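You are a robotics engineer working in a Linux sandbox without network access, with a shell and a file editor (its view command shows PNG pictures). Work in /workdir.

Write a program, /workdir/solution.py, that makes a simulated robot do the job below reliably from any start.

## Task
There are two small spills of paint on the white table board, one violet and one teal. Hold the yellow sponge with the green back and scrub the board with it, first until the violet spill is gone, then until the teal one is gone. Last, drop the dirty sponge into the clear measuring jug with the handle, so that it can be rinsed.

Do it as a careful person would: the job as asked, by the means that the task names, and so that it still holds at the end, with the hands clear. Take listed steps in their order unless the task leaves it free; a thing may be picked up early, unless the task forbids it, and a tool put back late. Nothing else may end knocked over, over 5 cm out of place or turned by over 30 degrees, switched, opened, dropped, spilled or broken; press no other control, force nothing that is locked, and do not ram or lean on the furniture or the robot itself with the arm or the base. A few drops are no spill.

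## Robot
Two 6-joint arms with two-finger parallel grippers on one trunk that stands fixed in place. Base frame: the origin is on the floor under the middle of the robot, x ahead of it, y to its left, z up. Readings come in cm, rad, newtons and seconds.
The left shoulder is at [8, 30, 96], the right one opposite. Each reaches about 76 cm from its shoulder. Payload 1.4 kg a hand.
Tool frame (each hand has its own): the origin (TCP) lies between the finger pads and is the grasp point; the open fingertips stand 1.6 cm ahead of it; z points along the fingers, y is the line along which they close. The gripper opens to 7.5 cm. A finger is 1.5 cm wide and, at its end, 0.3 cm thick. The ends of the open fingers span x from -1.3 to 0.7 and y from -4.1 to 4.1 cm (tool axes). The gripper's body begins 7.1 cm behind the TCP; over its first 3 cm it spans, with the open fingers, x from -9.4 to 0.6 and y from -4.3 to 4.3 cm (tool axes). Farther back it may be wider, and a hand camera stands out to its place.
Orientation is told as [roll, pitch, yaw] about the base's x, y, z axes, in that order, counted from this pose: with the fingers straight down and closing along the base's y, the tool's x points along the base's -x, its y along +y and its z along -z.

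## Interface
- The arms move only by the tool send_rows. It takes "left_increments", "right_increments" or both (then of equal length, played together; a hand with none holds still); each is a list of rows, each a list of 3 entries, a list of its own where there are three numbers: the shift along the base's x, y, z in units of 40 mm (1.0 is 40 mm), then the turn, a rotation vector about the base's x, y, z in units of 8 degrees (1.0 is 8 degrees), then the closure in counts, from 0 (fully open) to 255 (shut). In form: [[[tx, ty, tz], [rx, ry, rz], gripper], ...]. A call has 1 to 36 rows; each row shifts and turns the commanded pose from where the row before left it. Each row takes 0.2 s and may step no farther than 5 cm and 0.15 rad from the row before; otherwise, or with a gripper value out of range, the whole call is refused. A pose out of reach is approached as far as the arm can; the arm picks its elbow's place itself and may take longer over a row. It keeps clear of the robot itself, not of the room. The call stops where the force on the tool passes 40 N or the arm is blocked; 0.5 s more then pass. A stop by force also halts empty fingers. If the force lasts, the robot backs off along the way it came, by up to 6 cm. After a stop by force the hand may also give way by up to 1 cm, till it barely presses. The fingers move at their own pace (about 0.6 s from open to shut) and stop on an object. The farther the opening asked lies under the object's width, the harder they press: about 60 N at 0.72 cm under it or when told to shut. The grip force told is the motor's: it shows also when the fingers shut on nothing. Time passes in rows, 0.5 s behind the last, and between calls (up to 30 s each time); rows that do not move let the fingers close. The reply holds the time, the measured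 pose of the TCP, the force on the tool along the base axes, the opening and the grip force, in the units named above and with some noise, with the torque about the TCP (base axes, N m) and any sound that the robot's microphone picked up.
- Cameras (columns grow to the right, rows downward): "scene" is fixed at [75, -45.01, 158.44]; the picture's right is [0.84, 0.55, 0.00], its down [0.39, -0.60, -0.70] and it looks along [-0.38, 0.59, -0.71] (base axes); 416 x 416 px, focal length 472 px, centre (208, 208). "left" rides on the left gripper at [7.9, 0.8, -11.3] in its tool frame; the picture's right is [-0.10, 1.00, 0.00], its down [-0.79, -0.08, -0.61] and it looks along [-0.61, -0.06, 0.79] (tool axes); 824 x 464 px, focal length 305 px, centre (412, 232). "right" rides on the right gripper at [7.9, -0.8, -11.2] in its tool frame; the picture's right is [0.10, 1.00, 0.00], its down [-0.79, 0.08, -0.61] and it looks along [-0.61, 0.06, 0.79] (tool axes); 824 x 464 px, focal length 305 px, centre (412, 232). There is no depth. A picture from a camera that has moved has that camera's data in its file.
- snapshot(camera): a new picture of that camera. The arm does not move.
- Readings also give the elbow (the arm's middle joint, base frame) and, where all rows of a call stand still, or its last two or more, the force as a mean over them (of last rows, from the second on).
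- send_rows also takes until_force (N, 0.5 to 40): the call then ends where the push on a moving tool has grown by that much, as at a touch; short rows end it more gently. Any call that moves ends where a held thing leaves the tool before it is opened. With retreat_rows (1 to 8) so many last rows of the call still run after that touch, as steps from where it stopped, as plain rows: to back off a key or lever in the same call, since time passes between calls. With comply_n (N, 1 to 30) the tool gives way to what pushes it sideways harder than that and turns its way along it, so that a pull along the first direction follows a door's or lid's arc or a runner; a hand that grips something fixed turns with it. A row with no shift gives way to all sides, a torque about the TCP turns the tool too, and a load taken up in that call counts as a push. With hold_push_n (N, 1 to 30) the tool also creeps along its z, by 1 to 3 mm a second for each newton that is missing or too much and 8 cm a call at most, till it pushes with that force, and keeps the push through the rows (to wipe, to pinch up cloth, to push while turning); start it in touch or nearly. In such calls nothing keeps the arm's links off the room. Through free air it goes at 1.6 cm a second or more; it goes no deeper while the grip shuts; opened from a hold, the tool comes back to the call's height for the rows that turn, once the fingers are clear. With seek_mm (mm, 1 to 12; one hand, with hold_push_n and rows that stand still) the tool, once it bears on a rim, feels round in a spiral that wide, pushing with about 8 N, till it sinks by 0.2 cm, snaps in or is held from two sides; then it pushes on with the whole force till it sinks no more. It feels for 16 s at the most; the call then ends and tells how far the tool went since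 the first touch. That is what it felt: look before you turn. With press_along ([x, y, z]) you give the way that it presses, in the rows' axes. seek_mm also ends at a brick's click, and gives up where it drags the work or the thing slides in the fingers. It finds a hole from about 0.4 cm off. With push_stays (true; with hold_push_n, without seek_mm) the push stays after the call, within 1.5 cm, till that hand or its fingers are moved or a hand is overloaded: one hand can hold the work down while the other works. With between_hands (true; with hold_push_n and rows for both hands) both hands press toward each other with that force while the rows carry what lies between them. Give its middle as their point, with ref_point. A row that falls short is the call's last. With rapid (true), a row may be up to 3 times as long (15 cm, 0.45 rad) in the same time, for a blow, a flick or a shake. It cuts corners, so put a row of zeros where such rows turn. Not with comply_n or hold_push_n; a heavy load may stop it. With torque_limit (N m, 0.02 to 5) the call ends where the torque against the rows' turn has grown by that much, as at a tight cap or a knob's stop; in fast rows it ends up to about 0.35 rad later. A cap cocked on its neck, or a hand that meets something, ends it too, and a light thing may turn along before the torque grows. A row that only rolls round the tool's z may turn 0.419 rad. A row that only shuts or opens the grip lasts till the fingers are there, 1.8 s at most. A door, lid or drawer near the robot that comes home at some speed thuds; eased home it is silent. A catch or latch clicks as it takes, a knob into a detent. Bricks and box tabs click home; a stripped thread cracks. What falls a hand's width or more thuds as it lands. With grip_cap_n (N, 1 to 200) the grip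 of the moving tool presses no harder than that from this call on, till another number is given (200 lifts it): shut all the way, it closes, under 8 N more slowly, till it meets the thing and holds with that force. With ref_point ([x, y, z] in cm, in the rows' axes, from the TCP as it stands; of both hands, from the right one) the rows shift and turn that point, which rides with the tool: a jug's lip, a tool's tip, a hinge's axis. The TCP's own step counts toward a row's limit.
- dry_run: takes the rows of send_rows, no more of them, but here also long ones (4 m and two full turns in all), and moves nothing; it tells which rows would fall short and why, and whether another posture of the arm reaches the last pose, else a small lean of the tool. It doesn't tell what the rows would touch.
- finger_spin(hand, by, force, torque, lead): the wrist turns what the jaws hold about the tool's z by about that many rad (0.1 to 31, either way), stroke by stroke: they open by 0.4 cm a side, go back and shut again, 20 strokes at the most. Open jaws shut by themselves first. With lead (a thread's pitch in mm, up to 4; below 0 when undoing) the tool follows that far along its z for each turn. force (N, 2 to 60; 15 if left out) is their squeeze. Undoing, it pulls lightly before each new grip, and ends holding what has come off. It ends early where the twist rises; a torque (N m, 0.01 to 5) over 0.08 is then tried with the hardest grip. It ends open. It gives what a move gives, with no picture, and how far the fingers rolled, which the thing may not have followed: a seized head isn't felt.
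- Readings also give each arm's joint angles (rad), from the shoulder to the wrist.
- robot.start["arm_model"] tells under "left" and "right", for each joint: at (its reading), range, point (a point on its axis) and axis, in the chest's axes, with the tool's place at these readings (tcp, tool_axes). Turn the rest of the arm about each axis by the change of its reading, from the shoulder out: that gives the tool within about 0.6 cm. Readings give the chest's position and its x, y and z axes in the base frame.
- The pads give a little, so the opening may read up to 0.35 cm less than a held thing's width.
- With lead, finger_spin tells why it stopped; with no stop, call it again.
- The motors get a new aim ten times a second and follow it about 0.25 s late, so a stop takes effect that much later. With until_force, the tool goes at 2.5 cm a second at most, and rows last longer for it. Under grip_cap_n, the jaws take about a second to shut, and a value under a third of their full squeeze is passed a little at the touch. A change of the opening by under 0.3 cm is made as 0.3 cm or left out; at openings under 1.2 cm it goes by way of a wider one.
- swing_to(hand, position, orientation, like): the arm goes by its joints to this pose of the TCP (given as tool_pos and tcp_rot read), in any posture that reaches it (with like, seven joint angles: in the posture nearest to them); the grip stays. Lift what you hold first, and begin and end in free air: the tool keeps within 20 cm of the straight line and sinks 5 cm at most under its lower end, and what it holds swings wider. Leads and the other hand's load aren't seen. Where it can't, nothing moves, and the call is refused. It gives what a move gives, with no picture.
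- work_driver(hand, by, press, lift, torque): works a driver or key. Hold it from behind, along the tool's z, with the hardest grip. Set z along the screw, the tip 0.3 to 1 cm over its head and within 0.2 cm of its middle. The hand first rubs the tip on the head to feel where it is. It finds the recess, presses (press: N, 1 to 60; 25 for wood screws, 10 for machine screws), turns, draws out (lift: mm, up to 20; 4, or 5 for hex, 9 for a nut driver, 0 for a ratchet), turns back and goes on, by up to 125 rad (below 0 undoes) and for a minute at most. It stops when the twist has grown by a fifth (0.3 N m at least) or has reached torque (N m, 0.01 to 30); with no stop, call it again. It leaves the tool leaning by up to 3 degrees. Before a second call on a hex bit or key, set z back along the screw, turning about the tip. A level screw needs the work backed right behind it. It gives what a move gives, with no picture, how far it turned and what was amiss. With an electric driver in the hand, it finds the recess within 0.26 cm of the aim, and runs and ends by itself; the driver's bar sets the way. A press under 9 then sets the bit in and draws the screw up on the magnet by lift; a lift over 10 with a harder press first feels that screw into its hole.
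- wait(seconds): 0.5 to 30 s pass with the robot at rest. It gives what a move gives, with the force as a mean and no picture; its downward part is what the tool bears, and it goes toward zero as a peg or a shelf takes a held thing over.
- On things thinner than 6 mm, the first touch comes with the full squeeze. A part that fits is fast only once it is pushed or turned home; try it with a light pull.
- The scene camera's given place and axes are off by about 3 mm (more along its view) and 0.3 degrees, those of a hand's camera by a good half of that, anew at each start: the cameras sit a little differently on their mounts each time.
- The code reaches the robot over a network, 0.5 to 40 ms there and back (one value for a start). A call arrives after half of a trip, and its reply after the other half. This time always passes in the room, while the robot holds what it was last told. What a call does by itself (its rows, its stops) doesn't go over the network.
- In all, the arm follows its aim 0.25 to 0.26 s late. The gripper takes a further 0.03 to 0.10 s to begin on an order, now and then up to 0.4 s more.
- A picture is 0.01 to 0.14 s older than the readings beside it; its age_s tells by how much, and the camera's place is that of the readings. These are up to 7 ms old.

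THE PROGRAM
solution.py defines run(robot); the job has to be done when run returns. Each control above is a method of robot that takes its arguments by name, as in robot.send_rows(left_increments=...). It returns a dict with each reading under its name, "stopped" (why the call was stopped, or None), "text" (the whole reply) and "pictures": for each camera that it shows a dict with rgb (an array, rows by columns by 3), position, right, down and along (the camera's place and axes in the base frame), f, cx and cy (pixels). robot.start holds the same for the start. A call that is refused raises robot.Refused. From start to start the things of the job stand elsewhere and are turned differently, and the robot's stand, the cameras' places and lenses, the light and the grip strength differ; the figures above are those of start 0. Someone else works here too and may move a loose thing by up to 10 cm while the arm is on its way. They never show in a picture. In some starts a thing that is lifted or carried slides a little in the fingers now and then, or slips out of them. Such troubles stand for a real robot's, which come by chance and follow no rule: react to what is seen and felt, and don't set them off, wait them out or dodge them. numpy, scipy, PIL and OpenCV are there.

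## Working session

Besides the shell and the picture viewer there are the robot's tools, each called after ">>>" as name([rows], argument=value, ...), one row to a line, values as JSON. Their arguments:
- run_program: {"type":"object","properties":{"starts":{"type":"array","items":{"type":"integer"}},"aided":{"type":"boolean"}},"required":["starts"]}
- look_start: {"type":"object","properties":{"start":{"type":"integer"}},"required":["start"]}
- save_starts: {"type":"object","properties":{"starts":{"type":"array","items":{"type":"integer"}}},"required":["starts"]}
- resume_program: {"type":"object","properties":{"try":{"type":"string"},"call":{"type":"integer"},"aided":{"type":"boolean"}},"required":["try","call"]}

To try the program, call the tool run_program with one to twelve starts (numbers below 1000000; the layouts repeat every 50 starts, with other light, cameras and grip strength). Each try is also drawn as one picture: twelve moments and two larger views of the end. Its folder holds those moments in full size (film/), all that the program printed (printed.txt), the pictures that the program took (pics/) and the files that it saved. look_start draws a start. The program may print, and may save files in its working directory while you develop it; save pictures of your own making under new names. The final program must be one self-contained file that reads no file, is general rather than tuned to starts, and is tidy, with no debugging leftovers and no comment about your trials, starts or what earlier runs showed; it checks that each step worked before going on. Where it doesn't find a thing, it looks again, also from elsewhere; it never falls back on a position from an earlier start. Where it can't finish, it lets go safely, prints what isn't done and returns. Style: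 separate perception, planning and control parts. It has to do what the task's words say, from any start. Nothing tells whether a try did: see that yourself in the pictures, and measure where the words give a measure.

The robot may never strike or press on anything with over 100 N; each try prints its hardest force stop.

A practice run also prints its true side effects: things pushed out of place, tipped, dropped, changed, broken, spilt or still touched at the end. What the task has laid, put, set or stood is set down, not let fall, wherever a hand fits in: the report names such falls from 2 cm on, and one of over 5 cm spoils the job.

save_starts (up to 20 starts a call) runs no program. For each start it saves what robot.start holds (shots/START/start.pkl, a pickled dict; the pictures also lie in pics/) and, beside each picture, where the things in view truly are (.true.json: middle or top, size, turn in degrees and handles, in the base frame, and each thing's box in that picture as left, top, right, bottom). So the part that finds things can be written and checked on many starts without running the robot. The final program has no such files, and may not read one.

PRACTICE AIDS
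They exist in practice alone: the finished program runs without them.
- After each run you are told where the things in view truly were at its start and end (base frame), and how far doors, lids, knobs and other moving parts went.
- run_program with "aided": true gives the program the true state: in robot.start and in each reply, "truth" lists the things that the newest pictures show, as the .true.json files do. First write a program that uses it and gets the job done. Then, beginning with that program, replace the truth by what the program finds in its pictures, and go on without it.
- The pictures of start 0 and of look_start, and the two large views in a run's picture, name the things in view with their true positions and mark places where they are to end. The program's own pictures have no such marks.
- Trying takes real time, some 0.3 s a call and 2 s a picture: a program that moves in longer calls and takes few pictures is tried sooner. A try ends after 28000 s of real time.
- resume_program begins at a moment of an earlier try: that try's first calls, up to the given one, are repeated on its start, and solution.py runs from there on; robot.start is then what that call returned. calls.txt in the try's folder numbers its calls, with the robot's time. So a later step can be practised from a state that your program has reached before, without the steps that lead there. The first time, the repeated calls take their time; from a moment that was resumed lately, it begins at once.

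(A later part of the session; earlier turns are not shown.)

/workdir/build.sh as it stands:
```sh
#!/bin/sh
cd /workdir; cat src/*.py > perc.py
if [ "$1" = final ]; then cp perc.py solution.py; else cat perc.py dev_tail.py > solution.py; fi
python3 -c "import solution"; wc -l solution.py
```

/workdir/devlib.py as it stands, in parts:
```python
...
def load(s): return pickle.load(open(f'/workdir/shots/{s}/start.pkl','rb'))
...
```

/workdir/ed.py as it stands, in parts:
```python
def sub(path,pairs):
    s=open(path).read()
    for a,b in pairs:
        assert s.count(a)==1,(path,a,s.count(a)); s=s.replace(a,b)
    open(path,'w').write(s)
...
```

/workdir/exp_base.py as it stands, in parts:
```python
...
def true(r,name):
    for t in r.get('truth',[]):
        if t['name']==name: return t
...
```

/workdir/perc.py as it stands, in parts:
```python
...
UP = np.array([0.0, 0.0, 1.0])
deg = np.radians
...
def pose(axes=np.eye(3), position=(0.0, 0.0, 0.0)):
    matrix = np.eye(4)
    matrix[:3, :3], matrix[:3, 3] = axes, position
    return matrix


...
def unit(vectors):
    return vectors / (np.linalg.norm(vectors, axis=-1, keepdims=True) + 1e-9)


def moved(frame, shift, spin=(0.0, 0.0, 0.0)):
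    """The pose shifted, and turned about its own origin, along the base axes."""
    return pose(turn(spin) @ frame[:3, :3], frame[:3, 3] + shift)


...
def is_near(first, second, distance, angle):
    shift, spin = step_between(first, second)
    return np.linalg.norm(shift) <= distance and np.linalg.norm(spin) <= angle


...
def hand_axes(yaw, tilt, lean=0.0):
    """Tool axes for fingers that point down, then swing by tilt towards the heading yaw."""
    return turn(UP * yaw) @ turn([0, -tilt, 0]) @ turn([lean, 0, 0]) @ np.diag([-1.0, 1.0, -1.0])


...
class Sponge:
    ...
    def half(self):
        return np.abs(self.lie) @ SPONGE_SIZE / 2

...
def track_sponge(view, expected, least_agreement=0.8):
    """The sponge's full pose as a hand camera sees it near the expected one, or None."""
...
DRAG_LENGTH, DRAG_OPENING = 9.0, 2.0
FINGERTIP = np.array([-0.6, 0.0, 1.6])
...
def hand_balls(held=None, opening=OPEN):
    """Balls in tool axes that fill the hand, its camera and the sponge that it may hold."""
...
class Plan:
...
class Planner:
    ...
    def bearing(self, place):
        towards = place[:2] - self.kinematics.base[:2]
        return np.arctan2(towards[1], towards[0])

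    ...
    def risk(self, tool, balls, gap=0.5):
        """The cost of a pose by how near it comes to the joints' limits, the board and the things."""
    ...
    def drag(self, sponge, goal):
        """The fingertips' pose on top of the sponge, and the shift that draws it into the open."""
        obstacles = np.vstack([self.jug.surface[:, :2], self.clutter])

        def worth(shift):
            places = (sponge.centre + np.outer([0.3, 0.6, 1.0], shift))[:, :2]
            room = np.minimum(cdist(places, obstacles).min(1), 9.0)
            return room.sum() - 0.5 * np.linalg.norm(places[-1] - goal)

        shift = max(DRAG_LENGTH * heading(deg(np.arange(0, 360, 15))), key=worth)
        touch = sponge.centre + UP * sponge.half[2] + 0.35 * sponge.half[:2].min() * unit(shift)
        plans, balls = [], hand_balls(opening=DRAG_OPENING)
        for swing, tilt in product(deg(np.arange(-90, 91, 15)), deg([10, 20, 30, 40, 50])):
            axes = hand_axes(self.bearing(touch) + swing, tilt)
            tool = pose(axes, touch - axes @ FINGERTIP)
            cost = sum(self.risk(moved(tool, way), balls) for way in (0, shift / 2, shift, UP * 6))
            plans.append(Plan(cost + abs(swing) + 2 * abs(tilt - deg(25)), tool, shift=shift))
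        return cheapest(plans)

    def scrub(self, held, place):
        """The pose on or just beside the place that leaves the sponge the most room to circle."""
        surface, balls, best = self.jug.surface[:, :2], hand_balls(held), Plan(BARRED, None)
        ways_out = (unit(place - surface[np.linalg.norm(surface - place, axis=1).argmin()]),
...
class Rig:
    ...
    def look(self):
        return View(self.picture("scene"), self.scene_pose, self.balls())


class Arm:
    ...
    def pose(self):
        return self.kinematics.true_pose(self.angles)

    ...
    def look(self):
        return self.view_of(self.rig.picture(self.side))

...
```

```bash
cd /workdir && sed -n 1,330p src/d_control.py
```

```text
# ======================================================================================
# Control
# ======================================================================================

ROW_SHIFT, ROW_TURN, MOST_ROWS = 4.0, deg(8), 36
STILL = (np.zeros(3), np.zeros(3))
PRESS = 1.5             # how far the soft arm is sent beyond the board, for a push of some 5 N
MOST_RUBS, MOST_SLIPS, MOST_DRAGS, MOST_ROUNDS = 8, 6, 4, 16
LEAST_GRIP = 2.5        # finger force, in N, under which the hand is empty
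LOOKOUTS = ((30.0, 42.0, 106.0, 20.0, 45.0),        # x, |y|, z, inward yaw and tilt of a hand
            (34.0, 54.0, 106.0, 20.0, 45.0),
            (38.0, 26.0, 110.0, 15.0, 35.0))


class Rig:
    """The robot with its latest readings, its two arms and its scene camera."""

    def __init__(self, robot):
        self.robot, self.readings = robot, robot.start
        self.arms = [Arm(self, side) for side in ("right", "left")]
        self.scene_pose = camera_pose(robot.start["pictures"]["scene"])

    def picture(self, camera):
        return self.robot.snapshot(camera=camera)["pictures"][camera]

    def balls(self, viewer=None):
        """Balls round both arms, with room for error except on the arm that is looking."""
        return np.vstack([arm.kinematics.balls(arm.angles, arm.held) + [0, 0, 0, 0.2 if arm is viewer else 1.5]
                          for arm in self.arms])

    def look(self):
        return View(self.picture("scene"), self.scene_pose, self.balls())


class Arm:
    """Moves one arm. Its joints are soft, so every move starts from where it measurably is."""

    def __init__(self, rig, side):
        self.rig, self.side = rig, side
        self.kinematics = Kinematics(rig.readings, side)
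        self.opening = OPEN
        self.held = None            # the sponge in tool axes
        self.calibrated = False

    @property
    def angles(self):
        return np.array(self.rig.readings[f"{self.side}_joint angles"])[self.kinematics.joints]

    @property
    def pose(self):
        return self.kinematics.true_pose(self.angles)

    @property
    def feels_sponge(self):
        return self.held is not None and self.rig.readings[f"{self.side}_finger_force"] >= LEAST_GRIP

    def view_of(self, picture):
        return View(picture, self.pose @ self.kinematics.camera, self.rig.balls(self))

    def look(self):
        return self.view_of(self.rig.picture(self.side))

    def send(self, steps):
        closure = round(255 * (1 - self.opening / OPEN))
        rows = [[(shift / ROW_SHIFT).tolist(), (spin / ROW_TURN).tolist(), closure] for shift, spin in steps]
        for first in range(0, len(rows), MOST_ROWS):
            reply = self.rig.robot.send_rows(**{f"{self.side}_increments": rows[first:first + MOST_ROWS]})
            self.rig.readings = reply
            if reply["stopped"]:
                kind = Slip if "left the tool" in reply["stopped"] else Setback
                raise kind(f"the {self.side} arm {reply['stopped']}")

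    def trace(self, waypoints, pace):
        """Make the same moves as lead from the first waypoint on, at most pace cm to a row."""
        poses = [self.kinematics.read_pose(self.kinematics.solve(waypoint)) for waypoint in waypoints]
        path = poses[:1]
        for goal in poses[1:]:
            if goal is poses[-1] or not is_near(path[-1], goal, 0.01, 0.001):
                path += interpolate(path[-1], goal, pace, 0.12)
        self.send([step_between(*pair) for pair in zip(path, path[1:])] + [STILL])

    def follow(self, waypoints, pace=3.0):
        self.trace([self.pose] + waypoints, pace)

    def reach(self, goal, pace=1.0, tolerance=0.25):
        """Go straight to the goal and make up for what friction leaves of the way."""
        for _ in range(4):
            if is_near(self.pose, goal, tolerance, tolerance * deg(5)):
                break
            self.follow([goal], pace)

    def pinch(self, held):
        self.held, self.opening = held, pinch_opening(held)
        for _ in range(4):
            with suppress(Slip):
                self.send([STILL] * 4)
                return

    def release(self):
        self.held = None
        if self.opening < OPEN:
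            self.opening = OPEN
            self.send([STILL] * 5)

    def touch_down(self, tool, press):
        """Lower the hand to about this pose, until the arm has given way by press cm."""
        self.reach(moved(tool, UP * 4), tolerance=0.5)
        self.follow([moved(tool, UP * 1.5)], 0.8)
        given = 0.0
        while given < press:
            height = self.pose[2, 3]
            if height < tool[2, 3] - 2.5:
                raise Setback("nothing is felt under the hand")
            self.send([(-0.5 * UP, np.zeros(3))])
            given = max(given + 0.5 - (height - self.pose[2, 3]), 0.0)


@dataclass
class Chore:
    """The work on one spill."""
    spill: Spill
    lookout: tuple = (None, None)   # the arm and the pose from which the place is inspected
    before: list = None             # the views from there before any scrubbing
    rubbed: tuple = ()              # the places that were scrubbed so far
    remains: list = None            # what was left at the last inspection
    clean: bool = False


class Job:
    """The steps of the job, what is known of the table, and how far the work has got."""

    def __init__(self, robot):
        self.rig = Rig(robot)
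        self.sponge = self.jug = None
        self.sponge_home = None     # where the sponge was found first
        self.clutter = np.zeros((0, 2))
        self.drags = 0
        self.chores = {}            # by colour
        self.dirty = list(COLOURS)  # the colours whose turn is not over
        self.rinsing = False        # the sponge lies in the jug

    # ---- Moving about ----

    def planner(self, arm):
        return Planner(arm.kinematics, self.jug, self.clutter)

    def travel(self, arm, goal, over_jug=False):
        if not is_near(arm.pose, goal, 1.5, deg(6)):
            arm.follow(self.planner(arm).route(arm.pose, goal, arm.held, over_jug))

    def rise(self, arm, height):
        arm.follow([moved(arm.pose, UP * height)], 1.5)

    def get_clear(self, arm):
        """Lift a hand that is down at the board or the jug."""
        tcp = arm.pose[:3, 3]
        at_jug = self.jug is not None and np.linalg.norm(tcp[:2] - self.jug.axis) < JUG_RIM_RADIUS
        if tcp[2] < (RIM_Z if at_jug else BOARD_Z) + HOVER:
            self.rise(arm, HOVER + 1)

    def park(self, lookout=LOOKOUTS[0]):
        x, y, z, yaw, tilt = lookout
        for arm in self.rig.arms:
            outward = np.sign(arm.kinematics.base[1])
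            self.travel(arm, pose(hand_axes(-outward * deg(yaw), deg(tilt)), (x, outward * y, z)))

    # ---- Looking ----

    def sightings(self, arm, view):
        """The bearings of the sponge and the puddles in a hand view, for calibration."""
        known, seen = [], []
        sponge = self.sponge and track_sponge(view, self.sponge)
        if sponge:
            known, seen = list(self.sponge.corners), list(sponge.corners)
        for colour, chore in self.chores.items():
            again = chore.before is None and chore.spill.whole and find_spill(view, colour)
            if again and again.whole and np.linalg.norm(again.centre - chore.spill.centre) < 12:
                known.append(on_board(chore.spill.centre))
                seen.append(on_board(again.centre))
        if not known:
            return []
        return [Sighting(arm.angles, np.array(known), unit(carry(np.linalg.inv(view.frame), seen)))]

    def note_things(self, view):
        self.sponge = self.sponge or find_sponge(view)
        for colour in self.dirty:
            chore = self.chores.get(colour)
            if chore is None or not (chore.spill.whole or chore.before):
                spill = find_spill(view, colour)
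                if spill and (spill.whole or chore is None):
                    self.chores[colour] = Chore(spill)

    def sponge_in_jug(self, views):
        self.jug = find_jug(views) or self.jug
        return is_sponge_in_jug(views, self.jug)

    def follow_jug(self, arm, scene):
        """Look for the jug past the working arm, note it if it was moved, and tell if it was seen."""
        idle = next(other for other in self.rig.arms if other is not arm)
        seen = find_jug([scene, idle.look()], self.jug.axis)
        if seen and np.linalg.norm(seen.axis - self.jug.axis) > 1.2:
            self.jug = seen
        return seen is not None

    def survey(self):
        """Find all things, with the arms out of the way; look from elsewhere for what is missing."""
        self.sponge = None
        for lookout in LOOKOUTS:
            self.park(lookout)
            scene = self.rig.look()
            pictures = {arm: self.rig.picture(arm.side) for arm in self.rig.arms}
            if not self.dirty and self.sponge_in_jug([scene] + [arm.view_of(pictures[arm]) for arm in pictures]):
                self.rinsing = True
                return
            self.note_things(scene)
            for arm in pictures:
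                arm.kinematics.calibrate(self.sightings(arm, arm.view_of(pictures[arm])))
            views = [arm.view_of(pictures[arm]) for arm in pictures]
            for view in views:
                self.note_things(view)
            jug = find_jug([scene] + views)
            self.jug = jug or self.jug
            found = {"sponge": self.sponge, "jug": jug, **{f"{c} spill": self.chores.get(c) for c in self.dirty}}
            missing = [name for name, thing in found.items() if thing is None]
            if not missing:
                if self.sponge_home is None:
                    self.sponge_home = self.sponge.centre[:2]
                spills = [chore.spill for chore in self.chores.values()]
                self.clutter = find_clutter([scene] + views, self.sponge, spills)
                return
        raise Setback("cannot find the " + " and the ".join(missing))

    def calibrate(self, arm):
        """Look at the sponge from several sides, and make sure that it lay still meanwhile."""
        sponge, sightings = self.sponge, []
        for tool in self.planner(arm).calibration_poses(sponge):
            self.travel(arm, tool)
            sightings += self.sightings(arm, arm.look())
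        self.survey()
        if np.linalg.norm(self.sponge.corners[:, None] - sponge.corners, axis=2).min(1).max() > 0.8:
            raise Setback("the sponge was moved")
        if len(sightings) < 3:
            raise Setback("the hand camera does not get a good look at the sponge")
        arm.kinematics.calibrate(sightings)
        arm.calibrated = True

    # ---- Holding the sponge ----

    def choose(self, planning):
        """The arm whose plan is the cheapest, calibrated if the plan can be used, and that plan."""
        while True:
            plans = {arm: planning(arm, self.sponge) for arm in self.rig.arms}
            arm = min(plans, key=lambda each: plans[each].cost + 2 * (not each.calibrated))
            if arm.calibrated or plans[arm].cost >= BARRED:
                return arm, plans[arm]
            self.calibrate(arm)

    def plan_grasp(self, arm, sponge):
        """The grasp that serves the remaining steps best, the earlier ones above all."""
        planner, costs = self.planner(arm), {}

        def use(held):
            key = np.ptp(held.corners, axis=0).round(1).tobytes()
            if key not in costs:
                steps = [planner.scrub(held, self.chores[colour].spill.centre) for colour in self.dirty]
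                steps.append(planner.drop(held))
                costs[key] = sum(min(step.cost, BARRED / 2 / 3 ** k) for k, step in enumerate(steps))
            return costs[key]

        return planner.grasp(sponge, use)

    def drag_clear(self):
        """Draw the sponge out of a cramped place with the fingertips, towards the spills' middle."""
        self.drags += 1
        goal = np.mean([chore.spill.centre for chore in self.chores.values()], axis=0)
        arm, plan = self.choose(lambda each, sponge: self.planner(each).drag(sponge, goal))
        if plan.cost >= BARRED:
            raise Setback("no hand can touch the sponge")
        arm.opening = DRAG_OPENING
        self.travel(arm, moved(plan.tool, UP * HOVER))
        arm.touch_down(plan.tool, PRESS)
        arm.follow([moved(arm.pose, plan.shift)], 0.8)
        self.rise(arm, HOVER)
        arm.release()

    def pick_up(self, arm, plan):
        if plan.cost >= BARRED:
            raise Setback("no hand can get at the sponge")
        sponge = self.close_in(arm, plan)
        arm.pinch(held_in(arm.pose, sponge))

    def close_in(self, arm, plan):
        """Bring the open fingers round the sponge, steering by the hand camera."""
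        grip, sponge = np.linalg.inv(plan.sponge.frame) @ plan.tool, plan.sponge
        self.travel(arm, backed_off(plan.tool, 10))
        for back, tolerance in ((10, 9.0), (6.5, 1.0), (4, 0.3), (1.8, 0.45), (0, 0.7)):
            for _ in range(4):
                arm.reach(backed_off(sponge.frame @ grip, back), tolerance=0.5 if back > 5 else 0.2)
                sponge = track_sponge(arm.look(), sponge)
                if sponge is None or not is_near(sponge.frame, plan.sponge.frame, 2.5, deg(15)):
                    raise Setback("the sponge is not where it was")
                if abs((np.linalg.inv(arm.pose) @ sponge.frame @ grip)[1, 3]) < tolerance:
                    break
            else:
                raise Setback("the fingers do not line up with the sponge")
        return sponge

    def check_hold(self, arm):
        """Make sure that the sponge is well in the hand, and follow it where it has slid a little."""
        view = arm.look()
        seen = arm.feels_sponge and track_sponge(view, arm.held.carried(arm.pose), 0.65)
        if not seen:
            raise Setback("the sponge is not properly in the hand")
        held = held_in(arm.pose, seen, forward=-0.55)       # its pinched waist makes it look farther
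        if not is_near(held.frame, arm.held.frame, 0.7, deg(10)):
            arm.held = held
        if held.centre[2] - held.half[2] > 0.8 or abs(held.centre[0]) > 2.5:
            raise Setback("the sponge has slid too far in the fingers")
        return view

    def put_down(self, arm):
        """Set the sponge on a free place of the board, from where it can be taken up well."""
        planner, balls = self.planner(arm), hand_balls(arm.held)
        places = [self.sponge_home] + [chore.spill.centre for chore in self.chores.values() if chore.clean]
        plans = []
        for place, swing in product(places, deg([0, 45, -45, 90, -90])):
            tool = holding_over(arm.held, place, planner.bearing(place) + swing)
            cost = planner.risk(tool, balls, 1.5) + abs(swing)
            if cost < BARRED:
                grasps = [self.plan_grasp(each, arm.held.carried(tool)) for each in self.rig.arms]
```

```bash
cd /workdir && sed -n 331,800p src/d_control.py; ls src; cat ed.py; cat src/*tail* 2>/dev/null
```

```text
                cost += min(cheapest(grasps).cost, BARRED) / 2
            plans.append(Plan(cost, tool))
        tool = cheapest(plans).tool
        self.travel(arm, moved(tool, UP * HOVER))
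        arm.touch_down(tool, 0.6)

    def let_go(self):
        """Leave both hands open and clear of the board, with the sponge set down."""
        for arm in self.rig.arms:
            if arm.feels_sponge:
                with suppress(Setback, self.rig.robot.Refused):
                    self.put_down(arm)
            with suppress(Setback, self.rig.robot.Refused):
                arm.release()
                self.get_clear(arm)

    # ---- Scrubbing ----

    def inspect(self, arm, chore):
        """Views of the spill's place by the hand and the scene camera, always from the same pose."""
        site = chore.spill.centre
        if chore.lookout[0] is not arm:
            ends = [self.sponge_home, self.jug.axis] + [each.spill.centre for each in self.chores.values()]
            places = [site + distance * unit(end - site) for end in ends for distance in (12, 16, 20)
                      if distance < np.linalg.norm(end - site) + 3]
            plan = self.planner(arm).inspection(arm.held, site, places or ends, self.rig.scene_pose[:3, 3])
            chore.lookout = (arm, plan.tool)
        self.travel(arm, chore.lookout[1])
        arm.reach(chore.lookout[1], tolerance=0.5)
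        views = [self.check_hold(arm), self.rig.look()]
        self.follow_jug(arm, views[1])
        return views

    def plan_rub(self, arm, place):
        plan = self.planner(arm).scrub(arm.held, place)
        if plan.cost >= BARRED:
            raise Setback("this hold does not reach the paint")
        return plan

    def rub(self, arm, place):
        self.travel(arm, moved(self.plan_rub(arm, place).tool, UP * HOVER))
        self.check_hold(arm)
        self.follow_jug(arm, self.rig.look())
        plan = self.plan_rub(arm, place)
        arm.touch_down(plan.tool, PRESS)
        arm.trace(spiral(plan), 2.5)
        self.rise(arm, HOVER + PRESS)

    def scrub(self, arm, colour):
        """Scrub the spill, then whatever is left of it, until the board is clean there."""
        chore = self.chores[colour]
        chore.before = chore.before or self.inspect(arm, chore)
        while not chore.clean and len(chore.rubbed) < MOST_RUBS:
            place = (chore.remains or [chore.spill])[0].centre
            if chore.remains and self.planner(arm).scrub(arm.held, place).cost >= BARRED:
                place = chore.spill.centre
            self.rub(arm, place)
            chore.rubbed += (place,)
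            marks, in_sight = find_remains(chore.before, self.inspect(arm, chore), chore.spill, colour, self.jug)
            # A speck that stays as it is under the sponge is an old stain of the board.
            chore.remains = [mark for mark in marks if mark.radius > 0.6 or all(
                np.linalg.norm(mark.centre - earlier) > 1.0 for earlier in chore.rubbed[1:])]
            chore.clean = not chore.remains and in_sight > 0.8
            if not chore.clean and len(chore.rubbed) % 3 == 0:
                raise Setback("this hold does not get the paint off")
        self.dirty.remove(colour)

    # ---- Dropping the sponge ----

    def drop(self, arm):
        """Hold the sponge into the jug's mouth, wherever the jug stands by then, and let go."""
        for _ in range(6):
            held, jug, plan = arm.held, self.jug, self.planner(arm).drop(arm.held)
            if plan.cost >= BARRED:
                raise Setback("this hold does not reach the jug")
            high = backed_off(moved(plan.tool, UP * 10), 4)
            self.travel(arm, high, over_jug=True)
            for tool in (high, moved(plan.tool, UP * 4), plan.tool):
                arm.reach(tool, tolerance=1.5 if tool is high else 0.35)
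                if tool is not plan.tool:
                    self.check_hold(arm)
                if not self.follow_jug(arm, self.rig.look()):
                    raise Setback("the jug is not where it was")
                if arm.held is not held or self.jug is not jug:
                    break
            else:
                arm.release()
                arm.follow([moved(plan.tool, UP * 4), high], 1.5)
                return
        raise Setback("the sponge and the jug do not line up")

    # ---- The whole job ----

    def use_sponge(self, arm):
        """Scrub and drop. After a slip the work goes on if the hold is still seen to be good."""
        for _ in range(MOST_SLIPS):
            with suppress(Slip):
                self.get_clear(arm)
                self.check_hold(arm)
                while self.dirty:
                    self.scrub(arm, self.dirty[0])
                self.drop(arm)
                return
        raise Setback("the sponge keeps slipping")

    def advance(self):
        self.survey()
        if self.rinsing:
            return
        arm, plan = self.choose(self.plan_grasp)
        if self.planner(arm).is_cramped(plan) and self.drags < MOST_DRAGS:
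            self.drag_clear()
        else:
            self.pick_up(arm, plan)
            self.use_sponge(arm)

    def do(self):
        for arm in self.rig.arms:
            self.rise(arm, 14.0)
        for _ in range(MOST_ROUNDS):
            try:
                self.advance()
            except (Setback, self.rig.robot.Refused) as trouble:
                print(f"Setback: {trouble}")
                self.let_go()
            if self.rinsing:
                return
        with suppress(Setback, self.rig.robot.Refused):
            self.park()


def run(robot):
    job = Job(robot)
    job.do()
    undone = [f"the {colour} spill is not seen to be gone" for colour in COLOURS
              if colour not in job.chores or not job.chores[colour].clean]
    undone += ["the sponge is not seen in the jug"] * (not job.rinsing)
    print("Not done: " + "; ".join(undone) if undone else "Both spills are gone and the sponge is in the jug.")
a_head.py
b_perception.py
c_planning.py
d_control.py
def sub(path,pairs):
    s=open(path).read()
    for a,b in pairs:
        assert s.count(a)==1,(path,a,s.count(a)); s=s.replace(a,b)
    open(path,'w').write(s)
def between(path,a,b,new):
    s=open(path).read(); i=s.index(a); j=s.index(b,i) if b else len(s); open(path,'w').write(s[:i]+new+s[j:])
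A='src/a_head.py'; B='src/b_perception.py'; C='src/c_planning.py'; D='src/d_control.py'; T='dev_tail.py'
```

```bash
cd /workdir && cat dev_tail.py; echo ------; cat faults.py; echo -----; cat lg.sh chk.py; ls; ls tries 2>/dev/null | tail -20
```

```text
# ---------------- DEV ----------------
import pickle as _pk, time as _tm, traceback as _tb
np.set_printoptions(precision=2, suppress=True, linewidth=170)
_L = []; _D = {'views': [], 'held': [], 'paint': []}; _S = {'truth': {}, 'n': 0, 'job': None}
def _log(*a):
    _L.append('%5.1f %3d ' % (_S['job'].rig.readings['t'] if _S['job'] else 0, _S['n']) + ' '.join(str(x) for x in a))
    open('log.txt', 'w').write('\n'.join(_L) + '\n')
class _Robot:
    def __init__(s, r): s.r = r; s.start = r.start; s.Refused = r.Refused; s._t(r.start)
    def _t(s, rep):
        _S['last'] = [t['name'] for t in rep.get('truth', [])]
        for t in rep.get('truth', []): _S['truth'][t['name']] = t
        return rep
    def send_rows(s, **k):
        _S['n'] += 1; rep = s.r.send_rows(**k)
        if rep['stopped']: _log('STOP', rep['stopped'][:90])
        return rep
    def snapshot(s, **k):
        _S['n'] += 1; rep = s._t(s.r.snapshot(**k)); _S['k'] = _S.get('k', -1) + 1; rep['pictures'][k['camera']]['n'] = '%d_%s' % (_S['k'], k['camera']); return rep
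def _true(n):
    t = _S['truth'].get(n)
    if t is None: return np.full(3, np.nan)
    if n == 'sponge': return np.array(t['centre'])
    return np.r_[np.array(t['centre'][:2]) - 1.45 * heading(deg(t['yaw']))[:2], t['yaw']]
def _wrap(owner, name, after):
    f = owner[name] if isinstance(owner, dict) else getattr(owner, name)
    def g(*a, **k):
        try: r = f(*a, **k)
        except Setback as e:
            if not getattr(e, 'seen', 0): e.seen = 1; _log('SETBACK in', name, e)
            raise
        try: after(r, *a, **k)
        except Exception: _log('logerr', name, _tb.format_exc()[-300:])
        return r
    if isinstance(owner, dict): owner[name] = g
    else: setattr(owner, name, g)
def _ypt(T): return np.degrees(Rotation.from_matrix(T[:3, :3] @ np.diag([-1., 1, -1])).as_euler('xyz')[::-1] * [1, -1, 1]).round(0)
def _vi(r, v, p, f, b): v.n = p.get('n'); _D['views'].append((v.n, f, b))
_wrap(View, '__init__', _vi)
_wrap(Job, '__init__', lambda r, j, rb: _S.update(job=j))
_wrap(Job, 'survey', lambda r, j: _log('survey rinsing', j.rinsing, 'sponge', j.sponge and (j.sponge.centre, j.sponge.lie[2]), 'true', _true('sponge'), {c: (s.spill.centre, s.spill.whole) for c, s in j.chores.items()}))
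def _fj(r, views, near=None):
    pl = square_grid(r.axis if r else _true('measuring jug')[:2], 2.5, .1).reshape(-1, 2) if r or 'measuring jug' in _S['truth'] else None
    sc = [] if pl is None else [jug_scores(v, pl) for v in views]
    _log('jug', r and (r.axis, np.degrees(r.handles).round().astype(int)[[0, -1]], len(r.handles)), 'true', _true('measuring jug'), [(v.n, round(float(s.max()), 2), pl[s.argmax()].round(1)) for v, s in zip(views, sc)])
_wrap(globals(), 'find_jug', _fj)
_wrap(globals(), 'is_sponge_in_jug', lambda r, vs, j: _log('injug', r, [(v.n, [round(float(np.linalg.norm(np.cross(v.rays(p.middle), on_board(j.axis, 4.5) - v.eye))), 1) for p in [SpongePatch(v, m) for m in blobs(v.sponge_coloured, 25)] if np.linalg.norm(np.cross(v.rays(p.middle), on_board(j.axis, 4.5) - v.eye)) < 9]) for v in vs], 'true', _true('sponge')))
_wrap(Kinematics, 'calibrate', lambda r, k, s: (_log('calib', k.base[1].round(), [len(x.places) for x in s], np.degrees(k.offsets).round(1), k.shift), _D.update({'sight%d' % k.base[1].round(): [(x.angles, x.places, x.directions) for x in k.sightings]})))
_wrap(Job, 'choose', lambda r, j, s: _log('choose', r[0].side, round(r[1].cost, 1), r[1].tool[:3, 3], _ypt(r[1].tool), 'shift', r[1].shift, 'clutter', round(j.planner(r[0]).room_from_clutter(carry_balls(r[1].tool, hand_balls())), 1)))
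_wrap(Job, 'close_in', lambda r, j, a, p: _log('closed in', 'err in tool', (np.linalg.inv(a.pose) @ r.frame @ np.linalg.inv(p.sponge.frame) @ p.tool)[:3, 3], 'seen-plan', r.centre - p.sponge.centre, 'seen-true', r.centre - _true('sponge')))
def _ch(r, j, a):
    _log('hold', a.rig.readings[a.side + '_opening'], a.rig.readings[a.side + '_finger_force'], 'held', a.held.centre, 'seen', _S['tr'][0], _S['tr'][1], 'est-true', a.held.carried(a.pose).centre - _true('sponge'), 'tcp', a.pose[:3, 3], _ypt(a.pose))
    _D['held'].append((a.side, a.angles, a.held.centre, _true('sponge')))
_wrap(Job, 'check_hold', _ch)
def _tr(r, v, e, *a):
    if r is None: _log('track none', v.n); _D.setdefault('track', []).append((v.n, e.frame, e.lie, None)); return
    T = np.linalg.inv(v.frame @ np.linalg.inv(_S['job'].rig.arms['left' in v.n].kinematics.camera)) @ r.frame
    _D.setdefault('track', []).append((v.n, e.frame, e.lie, r.frame))
    _S['tr'] = (T[:3, 3], 'pitch %.0f ag %.2f %s' % (np.degrees(np.arctan2(T[2, 0], -T[0, 0])), max(p.agreement(r) for p in sponge_patches(v)), v.n))
_wrap(globals(), 'track_sponge', _tr)
_wrap(Arm, 'touch_down', lambda r, a, t, p: _log('down', a.pose[:3, 3] - t[:3, 3], 'F', a.rig.readings[a.side + '_force'], _ypt(t)))
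_wrap(globals(), 'spiral', lambda r, p: _log('spiral', p.radii, round(p.cost, 1)))
def _wr(r, b, a, s, c, j): _log('remains', c, [(m.centre, round(m.radius, 2)) for m in r[0]][:5], 'insight %.2f' % r[1], [v.n for v in b + a]); _D['paint'].append((c, s.centre, s.radius, [(v.n, v.frame, v.balls) for v in b + a], (j.axis, j.handles)))
_wrap(globals(), 'find_remains', _wr)
_wrap(Arm, 'release', lambda r, a: a.pose[2, 3] < 100 and _log('release', a.side, a.pose[:3, 3], _ypt(a.pose)))
for _n in ('advance', 'rub', 'drop', 'pick_up', 'calibrate', 'drag_clear'): _wrap(Job, _n, lambda *a: None)
_run = run
def run(robot):
    try: _run(_Robot(robot))
    except Exception: _log(_tb.format_exc()); raise
    finally: _pk.dump(_D, open('dev.pkl', 'wb'))
------


# ---------------- DEV FAULTS ----------------
_F = {'armed': None}
def _fault_setup(robot):
    _F['kind'] = _KINDS[int(np.asarray(robot.start['pictures']['scene']['rgb']).sum()) % len(_KINDS)]
_send0 = _Robot.send_rows
def _send1(s, **k):
    if _F['armed']:
        (name, rows), = k.items()
        if len(rows) >= _F['armed'][0]:
            _, frac, n, cl = _F['armed']; _F['armed'] = None
            i = int(len(rows) * frac); rows = [[a, b, cl if i <= j < i + n else c] for j, (a, b, c) in enumerate(rows)]
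            _log('FAULT fired', _F['kind'], i, len(rows)); k = {name: rows}
    return _send0(s, **k)
_Robot.send_rows = _send1
def _before(owner, name, hook):
    f = getattr(owner, name)
    def g(*a, **k):
        hook(*a, **k); return f(*a, **k)
    setattr(owner, name, g)
def _once(kind):
    if _F['kind'] == kind and not _F.get('done'): _F['done'] = 1; _log('FAULT', kind); return True
def _h_rub(j, a, p):
    if _once('fall_low'): _F['armed'] = (6, 0.3, 9, 0)
    if j.dirty == ['teal'] and _once('fall_teal'): _F['armed'] = (6, 0.5, 9, 0)
    if _once('slide'): _F['armed'] = (30, 0.5, 4, 55)
def _h_drop(j, a):
    if _once('fall_high'): _F['armed'] = (10, 0.45 + 0.2 * (int(j.sponge_home[0] * 1000) % 10) / 9, 12, 0)
    if _once('jug'): j.jug = Jug(j.jug.axis + [-6.0, -6.5], j.jug.handles)
def _h_close(j, a, p):
    pass
def _h_grasp(j, s):
    if s is j.sponge and any(a.calibrated for a in j.rig.arms) and _once('sponge'):
        object.__setattr__(s, 'frame', moved(s.frame, [-3.0, -5.0, 0.0], [0, 0, 0.4]))
_before(Job, 'rub', _h_rub); _before(Job, 'drop', _h_drop); _before(Job, 'choose', lambda j, p: None); _before(Job, 'plan_grasp', lambda j, a, s: _h_grasp(j, s))
_run2 = run
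def run(robot):
    _fault_setup(robot); _run2(robot)
if _SKIP:
    def _noscrub(j, arm, colour):
        j.chores[colour].clean = True; j.dirty.remove(colour)
        if not j.dirty: j.travel(arm, holding_over(arm.held, np.mean([c.spill.centre for c in j.chores.values()], 0), 0.3, 9))
    Job.scrub = _noscrub
-----
#!/bin/sh
# lg.sh run [grep -v pattern]
sed 's/np.float64//g; s/array//g; s/[(]\+\[/[/g; s/\][)]\+/]/g; s/  \+/ /g; s/, /,/g' runs/$1/log.txt | grep -Ev "${2:-^$}" | cut -c1-${3:-200}
# chk.py run... : first and last scene picture, and amplified darkening in the scene, right and left pictures
import sys
from devlib import *
rows=[]
for run in sys.argv[1:]:
    f=picfiles(run); L=lambda p: cv2.imread(p+'.png')
    a,b=L(f[0]),L(f[-3]); 
    fa,fb=[np.log(cv2.GaussianBlur(x.astype(np.float32)+4,(0,0),0.8)) for x in(a,b)]
    d=fb-fa; d-=np.median(d.reshape(-1,3),0)
    row=np.hstack([a,b,np.clip(170+d*600,0,255).astype(np.uint8)]); cv2.putText(row,run[4:],(5,20),0,0.7,(0,0,255),2); rows.append(row)
if len(rows)%2: rows.append(rows[0]*0)
im=np.vstack([np.hstack(rows[i:i+2]) for i in range(0,len(rows),2)])
cv2.imwrite('tmp/m.png',cv2.resize(im,None,fx=.75,fy=.75,interpolation=cv2.INTER_AREA))
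build.sh
cal1.py
cal2.py
cal3.py
chk.py
dev_tail.py
devlib.py
ed.py
exp_base.py
faults.py
jug1.py
jug2.py
jug3.py
lg.sh
montage.py
mp.py
mq.py
ov.py
perc.py
perc_old.py
pics
pv.py
runs
shots
solution.py
spfit.py
src
src_009
start0
t1.py
t_cl.py
t_kin.py
t_perc.py
t_plan.py
t_rem.py
t_stale.py
t_sv.py
t_tr.py
tmp
```

```bash
cd /workdir && cp -r src src_013 && python3 - <<'E'
from ed import *
sub(C,[('''        touch = sponge.centre + UP * sponge.half[2] + 0.35 * sponge.half[:2].min() * unit(shift)
        plans, balls = [], hand_balls(opening=DRAG_OPENING)
        for swing, tilt in product(deg(np.arange(-90, 91, 15)), deg([10, 20, 30, 40, 50])):
            axes = hand_axes(self.bearing(touch) + swing, tilt)
            tool = pose(axes, touch - axes @ FINGERTIP)
            cost = sum(self.risk(moved(tool, way), balls) for way in (0, shift / 2, shift, UP * 6))
            plans.append(Plan(cost + abs(swing) + 2 * abs(tilt - deg(25)), tool, shift=shift))
''','''        plans, balls = [], hand_balls(opening=DRAG_OPENING)
        # Pressed on its trailing half, the sponge slides; pressed farther ahead, it may roll over.
        for ahead, swing, tilt in product((-0.35, 0.0, 0.35), deg(np.arange(-90, 91, 15)),
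                                          deg([10, 20, 30, 40, 50])):
            touch = sponge.centre + UP * sponge.half[2] + ahead * sponge.half[:2].min() * unit(shift)
            axes = hand_axes(self.bearing(touch) + swing, tilt)
            tool = pose(axes, touch - axes @ FINGERTIP)
            cost = sum(self.risk(moved(tool, way), balls) for way in (0, shift / 2, shift, UP * 6))
            cost += 12 * (ahead + 0.35) + abs(swing) + 2 * abs(tilt - deg(25))
            plans.append(Plan(cost, tool, shift=shift))
''')])
sub(D,[('''                sponge = track_sponge(arm.look(), sponge)
                if sponge is None or not is_near(sponge.frame, plan.sponge.frame, 2.5, deg(15)):
''','''                sponge = track_sponge(arm.look(), sponge, 0.7)
                if sponge is None or not is_near(sponge.frame, plan.sponge.frame, 3.5, deg(18)):
''')])
E
python3 - <<'E'
import json,glob,numpy as np
ds=[]
for f in sorted(glob.glob('/workdir/shots/*/pics/*scene.true.json')+glob.glob('/workdir/shots/*/*scene*.true.json')):
    t=json.load(open(f))
    if isinstance(t,dict): t=t.get('things',t)
    ds.append((f,t))
print(len(ds)); print(ds[0][0]); print(json.dumps(ds[0][1])[:1500])
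E
```

```text
60
/workdir/shots/0/pics/000_scene.true.json
[{"name": "sponge", "centre": [45.1, -10.6, 77.6], "corners": [[50.5, -9.9, 76.3], [42.4, -6.0, 77.7], [39.8, -11.4, 76.3], [47.8, -15.3, 76.3]], "top_z": 79.2, "box": [152, 306, 203, 366]}, {"name": "measuring jug", "centre": [54.5, 22.4, 83.2], "size": [17.3, 12.0, 14.5], "yaw": 75.0, "tilt": 0, "foot_top_z": [76.0, 90.5], "handles": [[56.6, 30.2, 84.0]], "box": [271, 186, 335, 269]}, {"name": "paper towel", "centre": [72.3, 44.7, 76.0], "corners": [[92.0, 46.2, 76.0], [70.8, 64.3, 76.1], [52.6, 43.1, 76.1], [73.9, 25.0, 76.0]], "top_z": 76.1, "own_corners": [[52.6, 43.1, 76.1], [73.9, 25.0, 76.0], [92.0, 46.2, 76.0], [70.8, 64.3, 76.1]], "lies_open": 1.0, "box": [327, 173, 416, 279]}, {"name": "spirit level", "centre": [73.9, -5.3, 78.6], "size": [40.0, 2.2, 5.2], "yaw": -45.0, "tilt": 0, "foot_top_z": [76.0, 81.2], "box": [287, 288, 353, 416]}, {"name": "dial", "centre": [82.0, 21.2, 80.8], "moves": "turns", "axis": [0.0, 0.0, -1.0], "pivot": [82.0, 21.2, 79.9], "now": 0.0, "shut_open": [0.0, 355.0], "box": [409, 285, 416, 309]}, {"name": "timer", "centre": [82.0, 21.2, 77.7], "size": [6.2, 6.2, 3.4], "yaw": -45.0, "tilt": 0, "foot_top_z": [76.0, 79.4], "box": [404, 295, 416, 321]}, {"name": "cream grip mat", "centre": [33.8, 72.0, 76.2], "size": [31.0, 25.0, 0.3], "yaw": -35.0, "tilt": 0, "foot_top_z": [76.0, 76.3], "box": [299, 119, 372, 148]}, {"name": "paint tray", "centre": [30.0, 72.5, 81.1], "handles": [[16.3, 58.5, 83.7]], "moves": "turns", "axis": [0.0, 0.0, 1.0]
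```

```bash
cd /workdir && ./build.sh final && awk 'length>108 {print FILENAME": "FNR": "length}' src/*.py | wc -l; awk 'length>112 {print FILENAME": "FNR": "length": "$0}' src/*.py; python3 -m pyflakes solution.py 2>&1 | head; python3 - <<'E'
import ast,re
src=open('/workdir/solution.py').read()
t=ast.parse(src)
names=[]
for n in ast.walk(t):
    if isinstance(n,(ast.FunctionDef,ast.ClassDef)): names.append(n.name)
for n in t.body:
    if isinstance(n,ast.Assign):
        for x in ast.walk(n.targets[0]):
            if isinstance(x,ast.Name): names.append(x.id)
    if isinstance(n,(ast.Import,ast.ImportFrom)):
        for a in n.names: names.append(a.asname or a.name)
for n in sorted(set(names)):
    if len(re.findall(r'\b'+re.escape(n)+r'\b',src))<2: print('unused',n)
E
./build.sh
```

```text
1412 solution.py
15
src/b_perception.py: 450: 113:         marks, share = edge_marks(view, round_axis(places[:, None], azimuth + angle, jug_radius(height), height))
src/c_planning.py: 85: 114:         return self.zeros + self.signs * self.posture(pose(tool[:3, :3], tool[:3, 3] - self.shift)) - self.offsets
src/c_planning.py: 219: 113:             return sum(0.1 + self.risk(tool, balls, 1.5) for leg in legs for tool in interpolate(*leg, 3.0, 0.2))
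src/c_planning.py: 235: 113:             options = [pose(axes, sponge.centre + axes @ [1.5, 0.0, -distance]) for distance in (13, 17, 21, 26)]
src/d_control.py: 212: 113:             if not self.dirty and self.sponge_in_jug([scene] + [arm.view_of(pictures[arm]) for arm in pictures]):
src/d_control.py: 223: 113:             found = {"sponge": self.sponge, "jug": jug, **{f"{c} spill": self.chores.get(c) for c in self.dirty}}
src/d_control.py: 389: 113:             marks, in_sight = find_remains(chore.before, self.inspect(arm, chore), chore.spill, colour, self.jug)
python3.13: No module named pyflakes
unused run
1485 solution.py
```

```bash
cd /workdir && awk 'length>106 {print FILENAME": "FNR": "length": "$0}' src/*.py
```

```text
src/b_perception.py: 36: 109:     return pose(np.column_stack([picture[name] for name in ("right", "down", "along")]), picture["position"])
src/b_perception.py: 220: 107:             cv2.fillConvexPoly(drawn, np.round((hull - 0.5) * 8).astype(np.int32), 1 + int(green), shift=3)
src/b_perception.py: 279: 109:             guess = max(expected, replace(expected, frame=moved(expected.frame, shift)), key=patch.agreement)
src/b_perception.py: 420: 111:         parts += [round_axis(self.axis, handles + aside, *(HANDLE_LINE[::2].T + 0.6)) for aside in (-0.1, 0.1)]
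src/b_perception.py: 450: 113:         marks, share = edge_marks(view, round_axis(places[:, None], azimuth + angle, jug_radius(height), height))
src/c_planning.py: 85: 114:         return self.zeros + self.signs * self.posture(pose(tool[:3, :3], tool[:3, 3] - self.shift)) - self.offsets
src/c_planning.py: 124: 108:                 local = carry(np.linalg.inv(self.true_pose(sighting.angles) @ self.camera), sighting.places)
src/c_planning.py: 176: 112:     radii = np.interp(laps, [0, 0.5, 2, 5, 7.5, 8.7, 9], np.array([0, 0.45, 0.55, 1, 1, 0.5, 0]) * SCRUB_RADIUS)
src/c_planning.py: 219: 113:             return sum(0.1 + self.risk(tool, balls, 1.5) for leg in legs for tool in interpolate(*leg, 3.0, 0.2))
src/c_planning.py: 235: 113:             options = [pose(axes, sponge.centre + axes @ [1.5, 0.0, -distance]) for distance in (13, 17, 21, 26)]
src/c_planning.py: 247: 107:                                      + sum(self.risk(backed_off(tool, back), balls) for back in (0, 4, 9)),
src/c_planning.py: 289: 107:                                         if self.risk(moved(tool, radius * way), balls, 1.8) < BARRED), 0.0)
src/c_planning.py: 291: 109:                 best = cheapest([best, Plan(cost + np.mean((SCRUB_RADIUS - radii) ** 2), tool, radii=radii)])
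src/d_control.py: 28: 111:         return np.vstack([arm.kinematics.balls(arm.angles, arm.held) + [0, 0, 0, 0.2 if arm is viewer else 1.5]
src/d_control.py: 65: 109:         rows = [[(shift / ROW_SHIFT).tolist(), (spin / ROW_TURN).tolist(), closure] for shift, spin in steps]
src/d_control.py: 212: 113:             if not self.dirty and self.sponge_in_jug([scene] + [arm.view_of(pictures[arm]) for arm in pictures]):
src/d_control.py: 223: 113:             found = {"sponge": self.sponge, "jug": jug, **{f"{c} spill": self.chores.get(c) for c in self.dirty}}
src/d_control.py: 324: 107:         places = [self.sponge_home] + [chore.spill.centre for chore in self.chores.values() if chore.clean]
src/d_control.py: 353: 107:             ends = [self.sponge_home, self.jug.axis] + [each.spill.centre for each in self.chores.values()]
src/d_control.py: 356: 107:             plan = self.planner(arm).inspection(arm.held, site, places or ends, self.rig.scene_pose[:3, 3])
src/d_control.py: 389: 113:             marks, in_sight = find_remains(chore.before, self.inspect(arm, chore), chore.spill, colour, self.jug)
src/d_control.py: 468: 111:     print("Not done: " + "; ".join(undone) if undone else "Both spills are gone and the sponge is in the jug.")
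```

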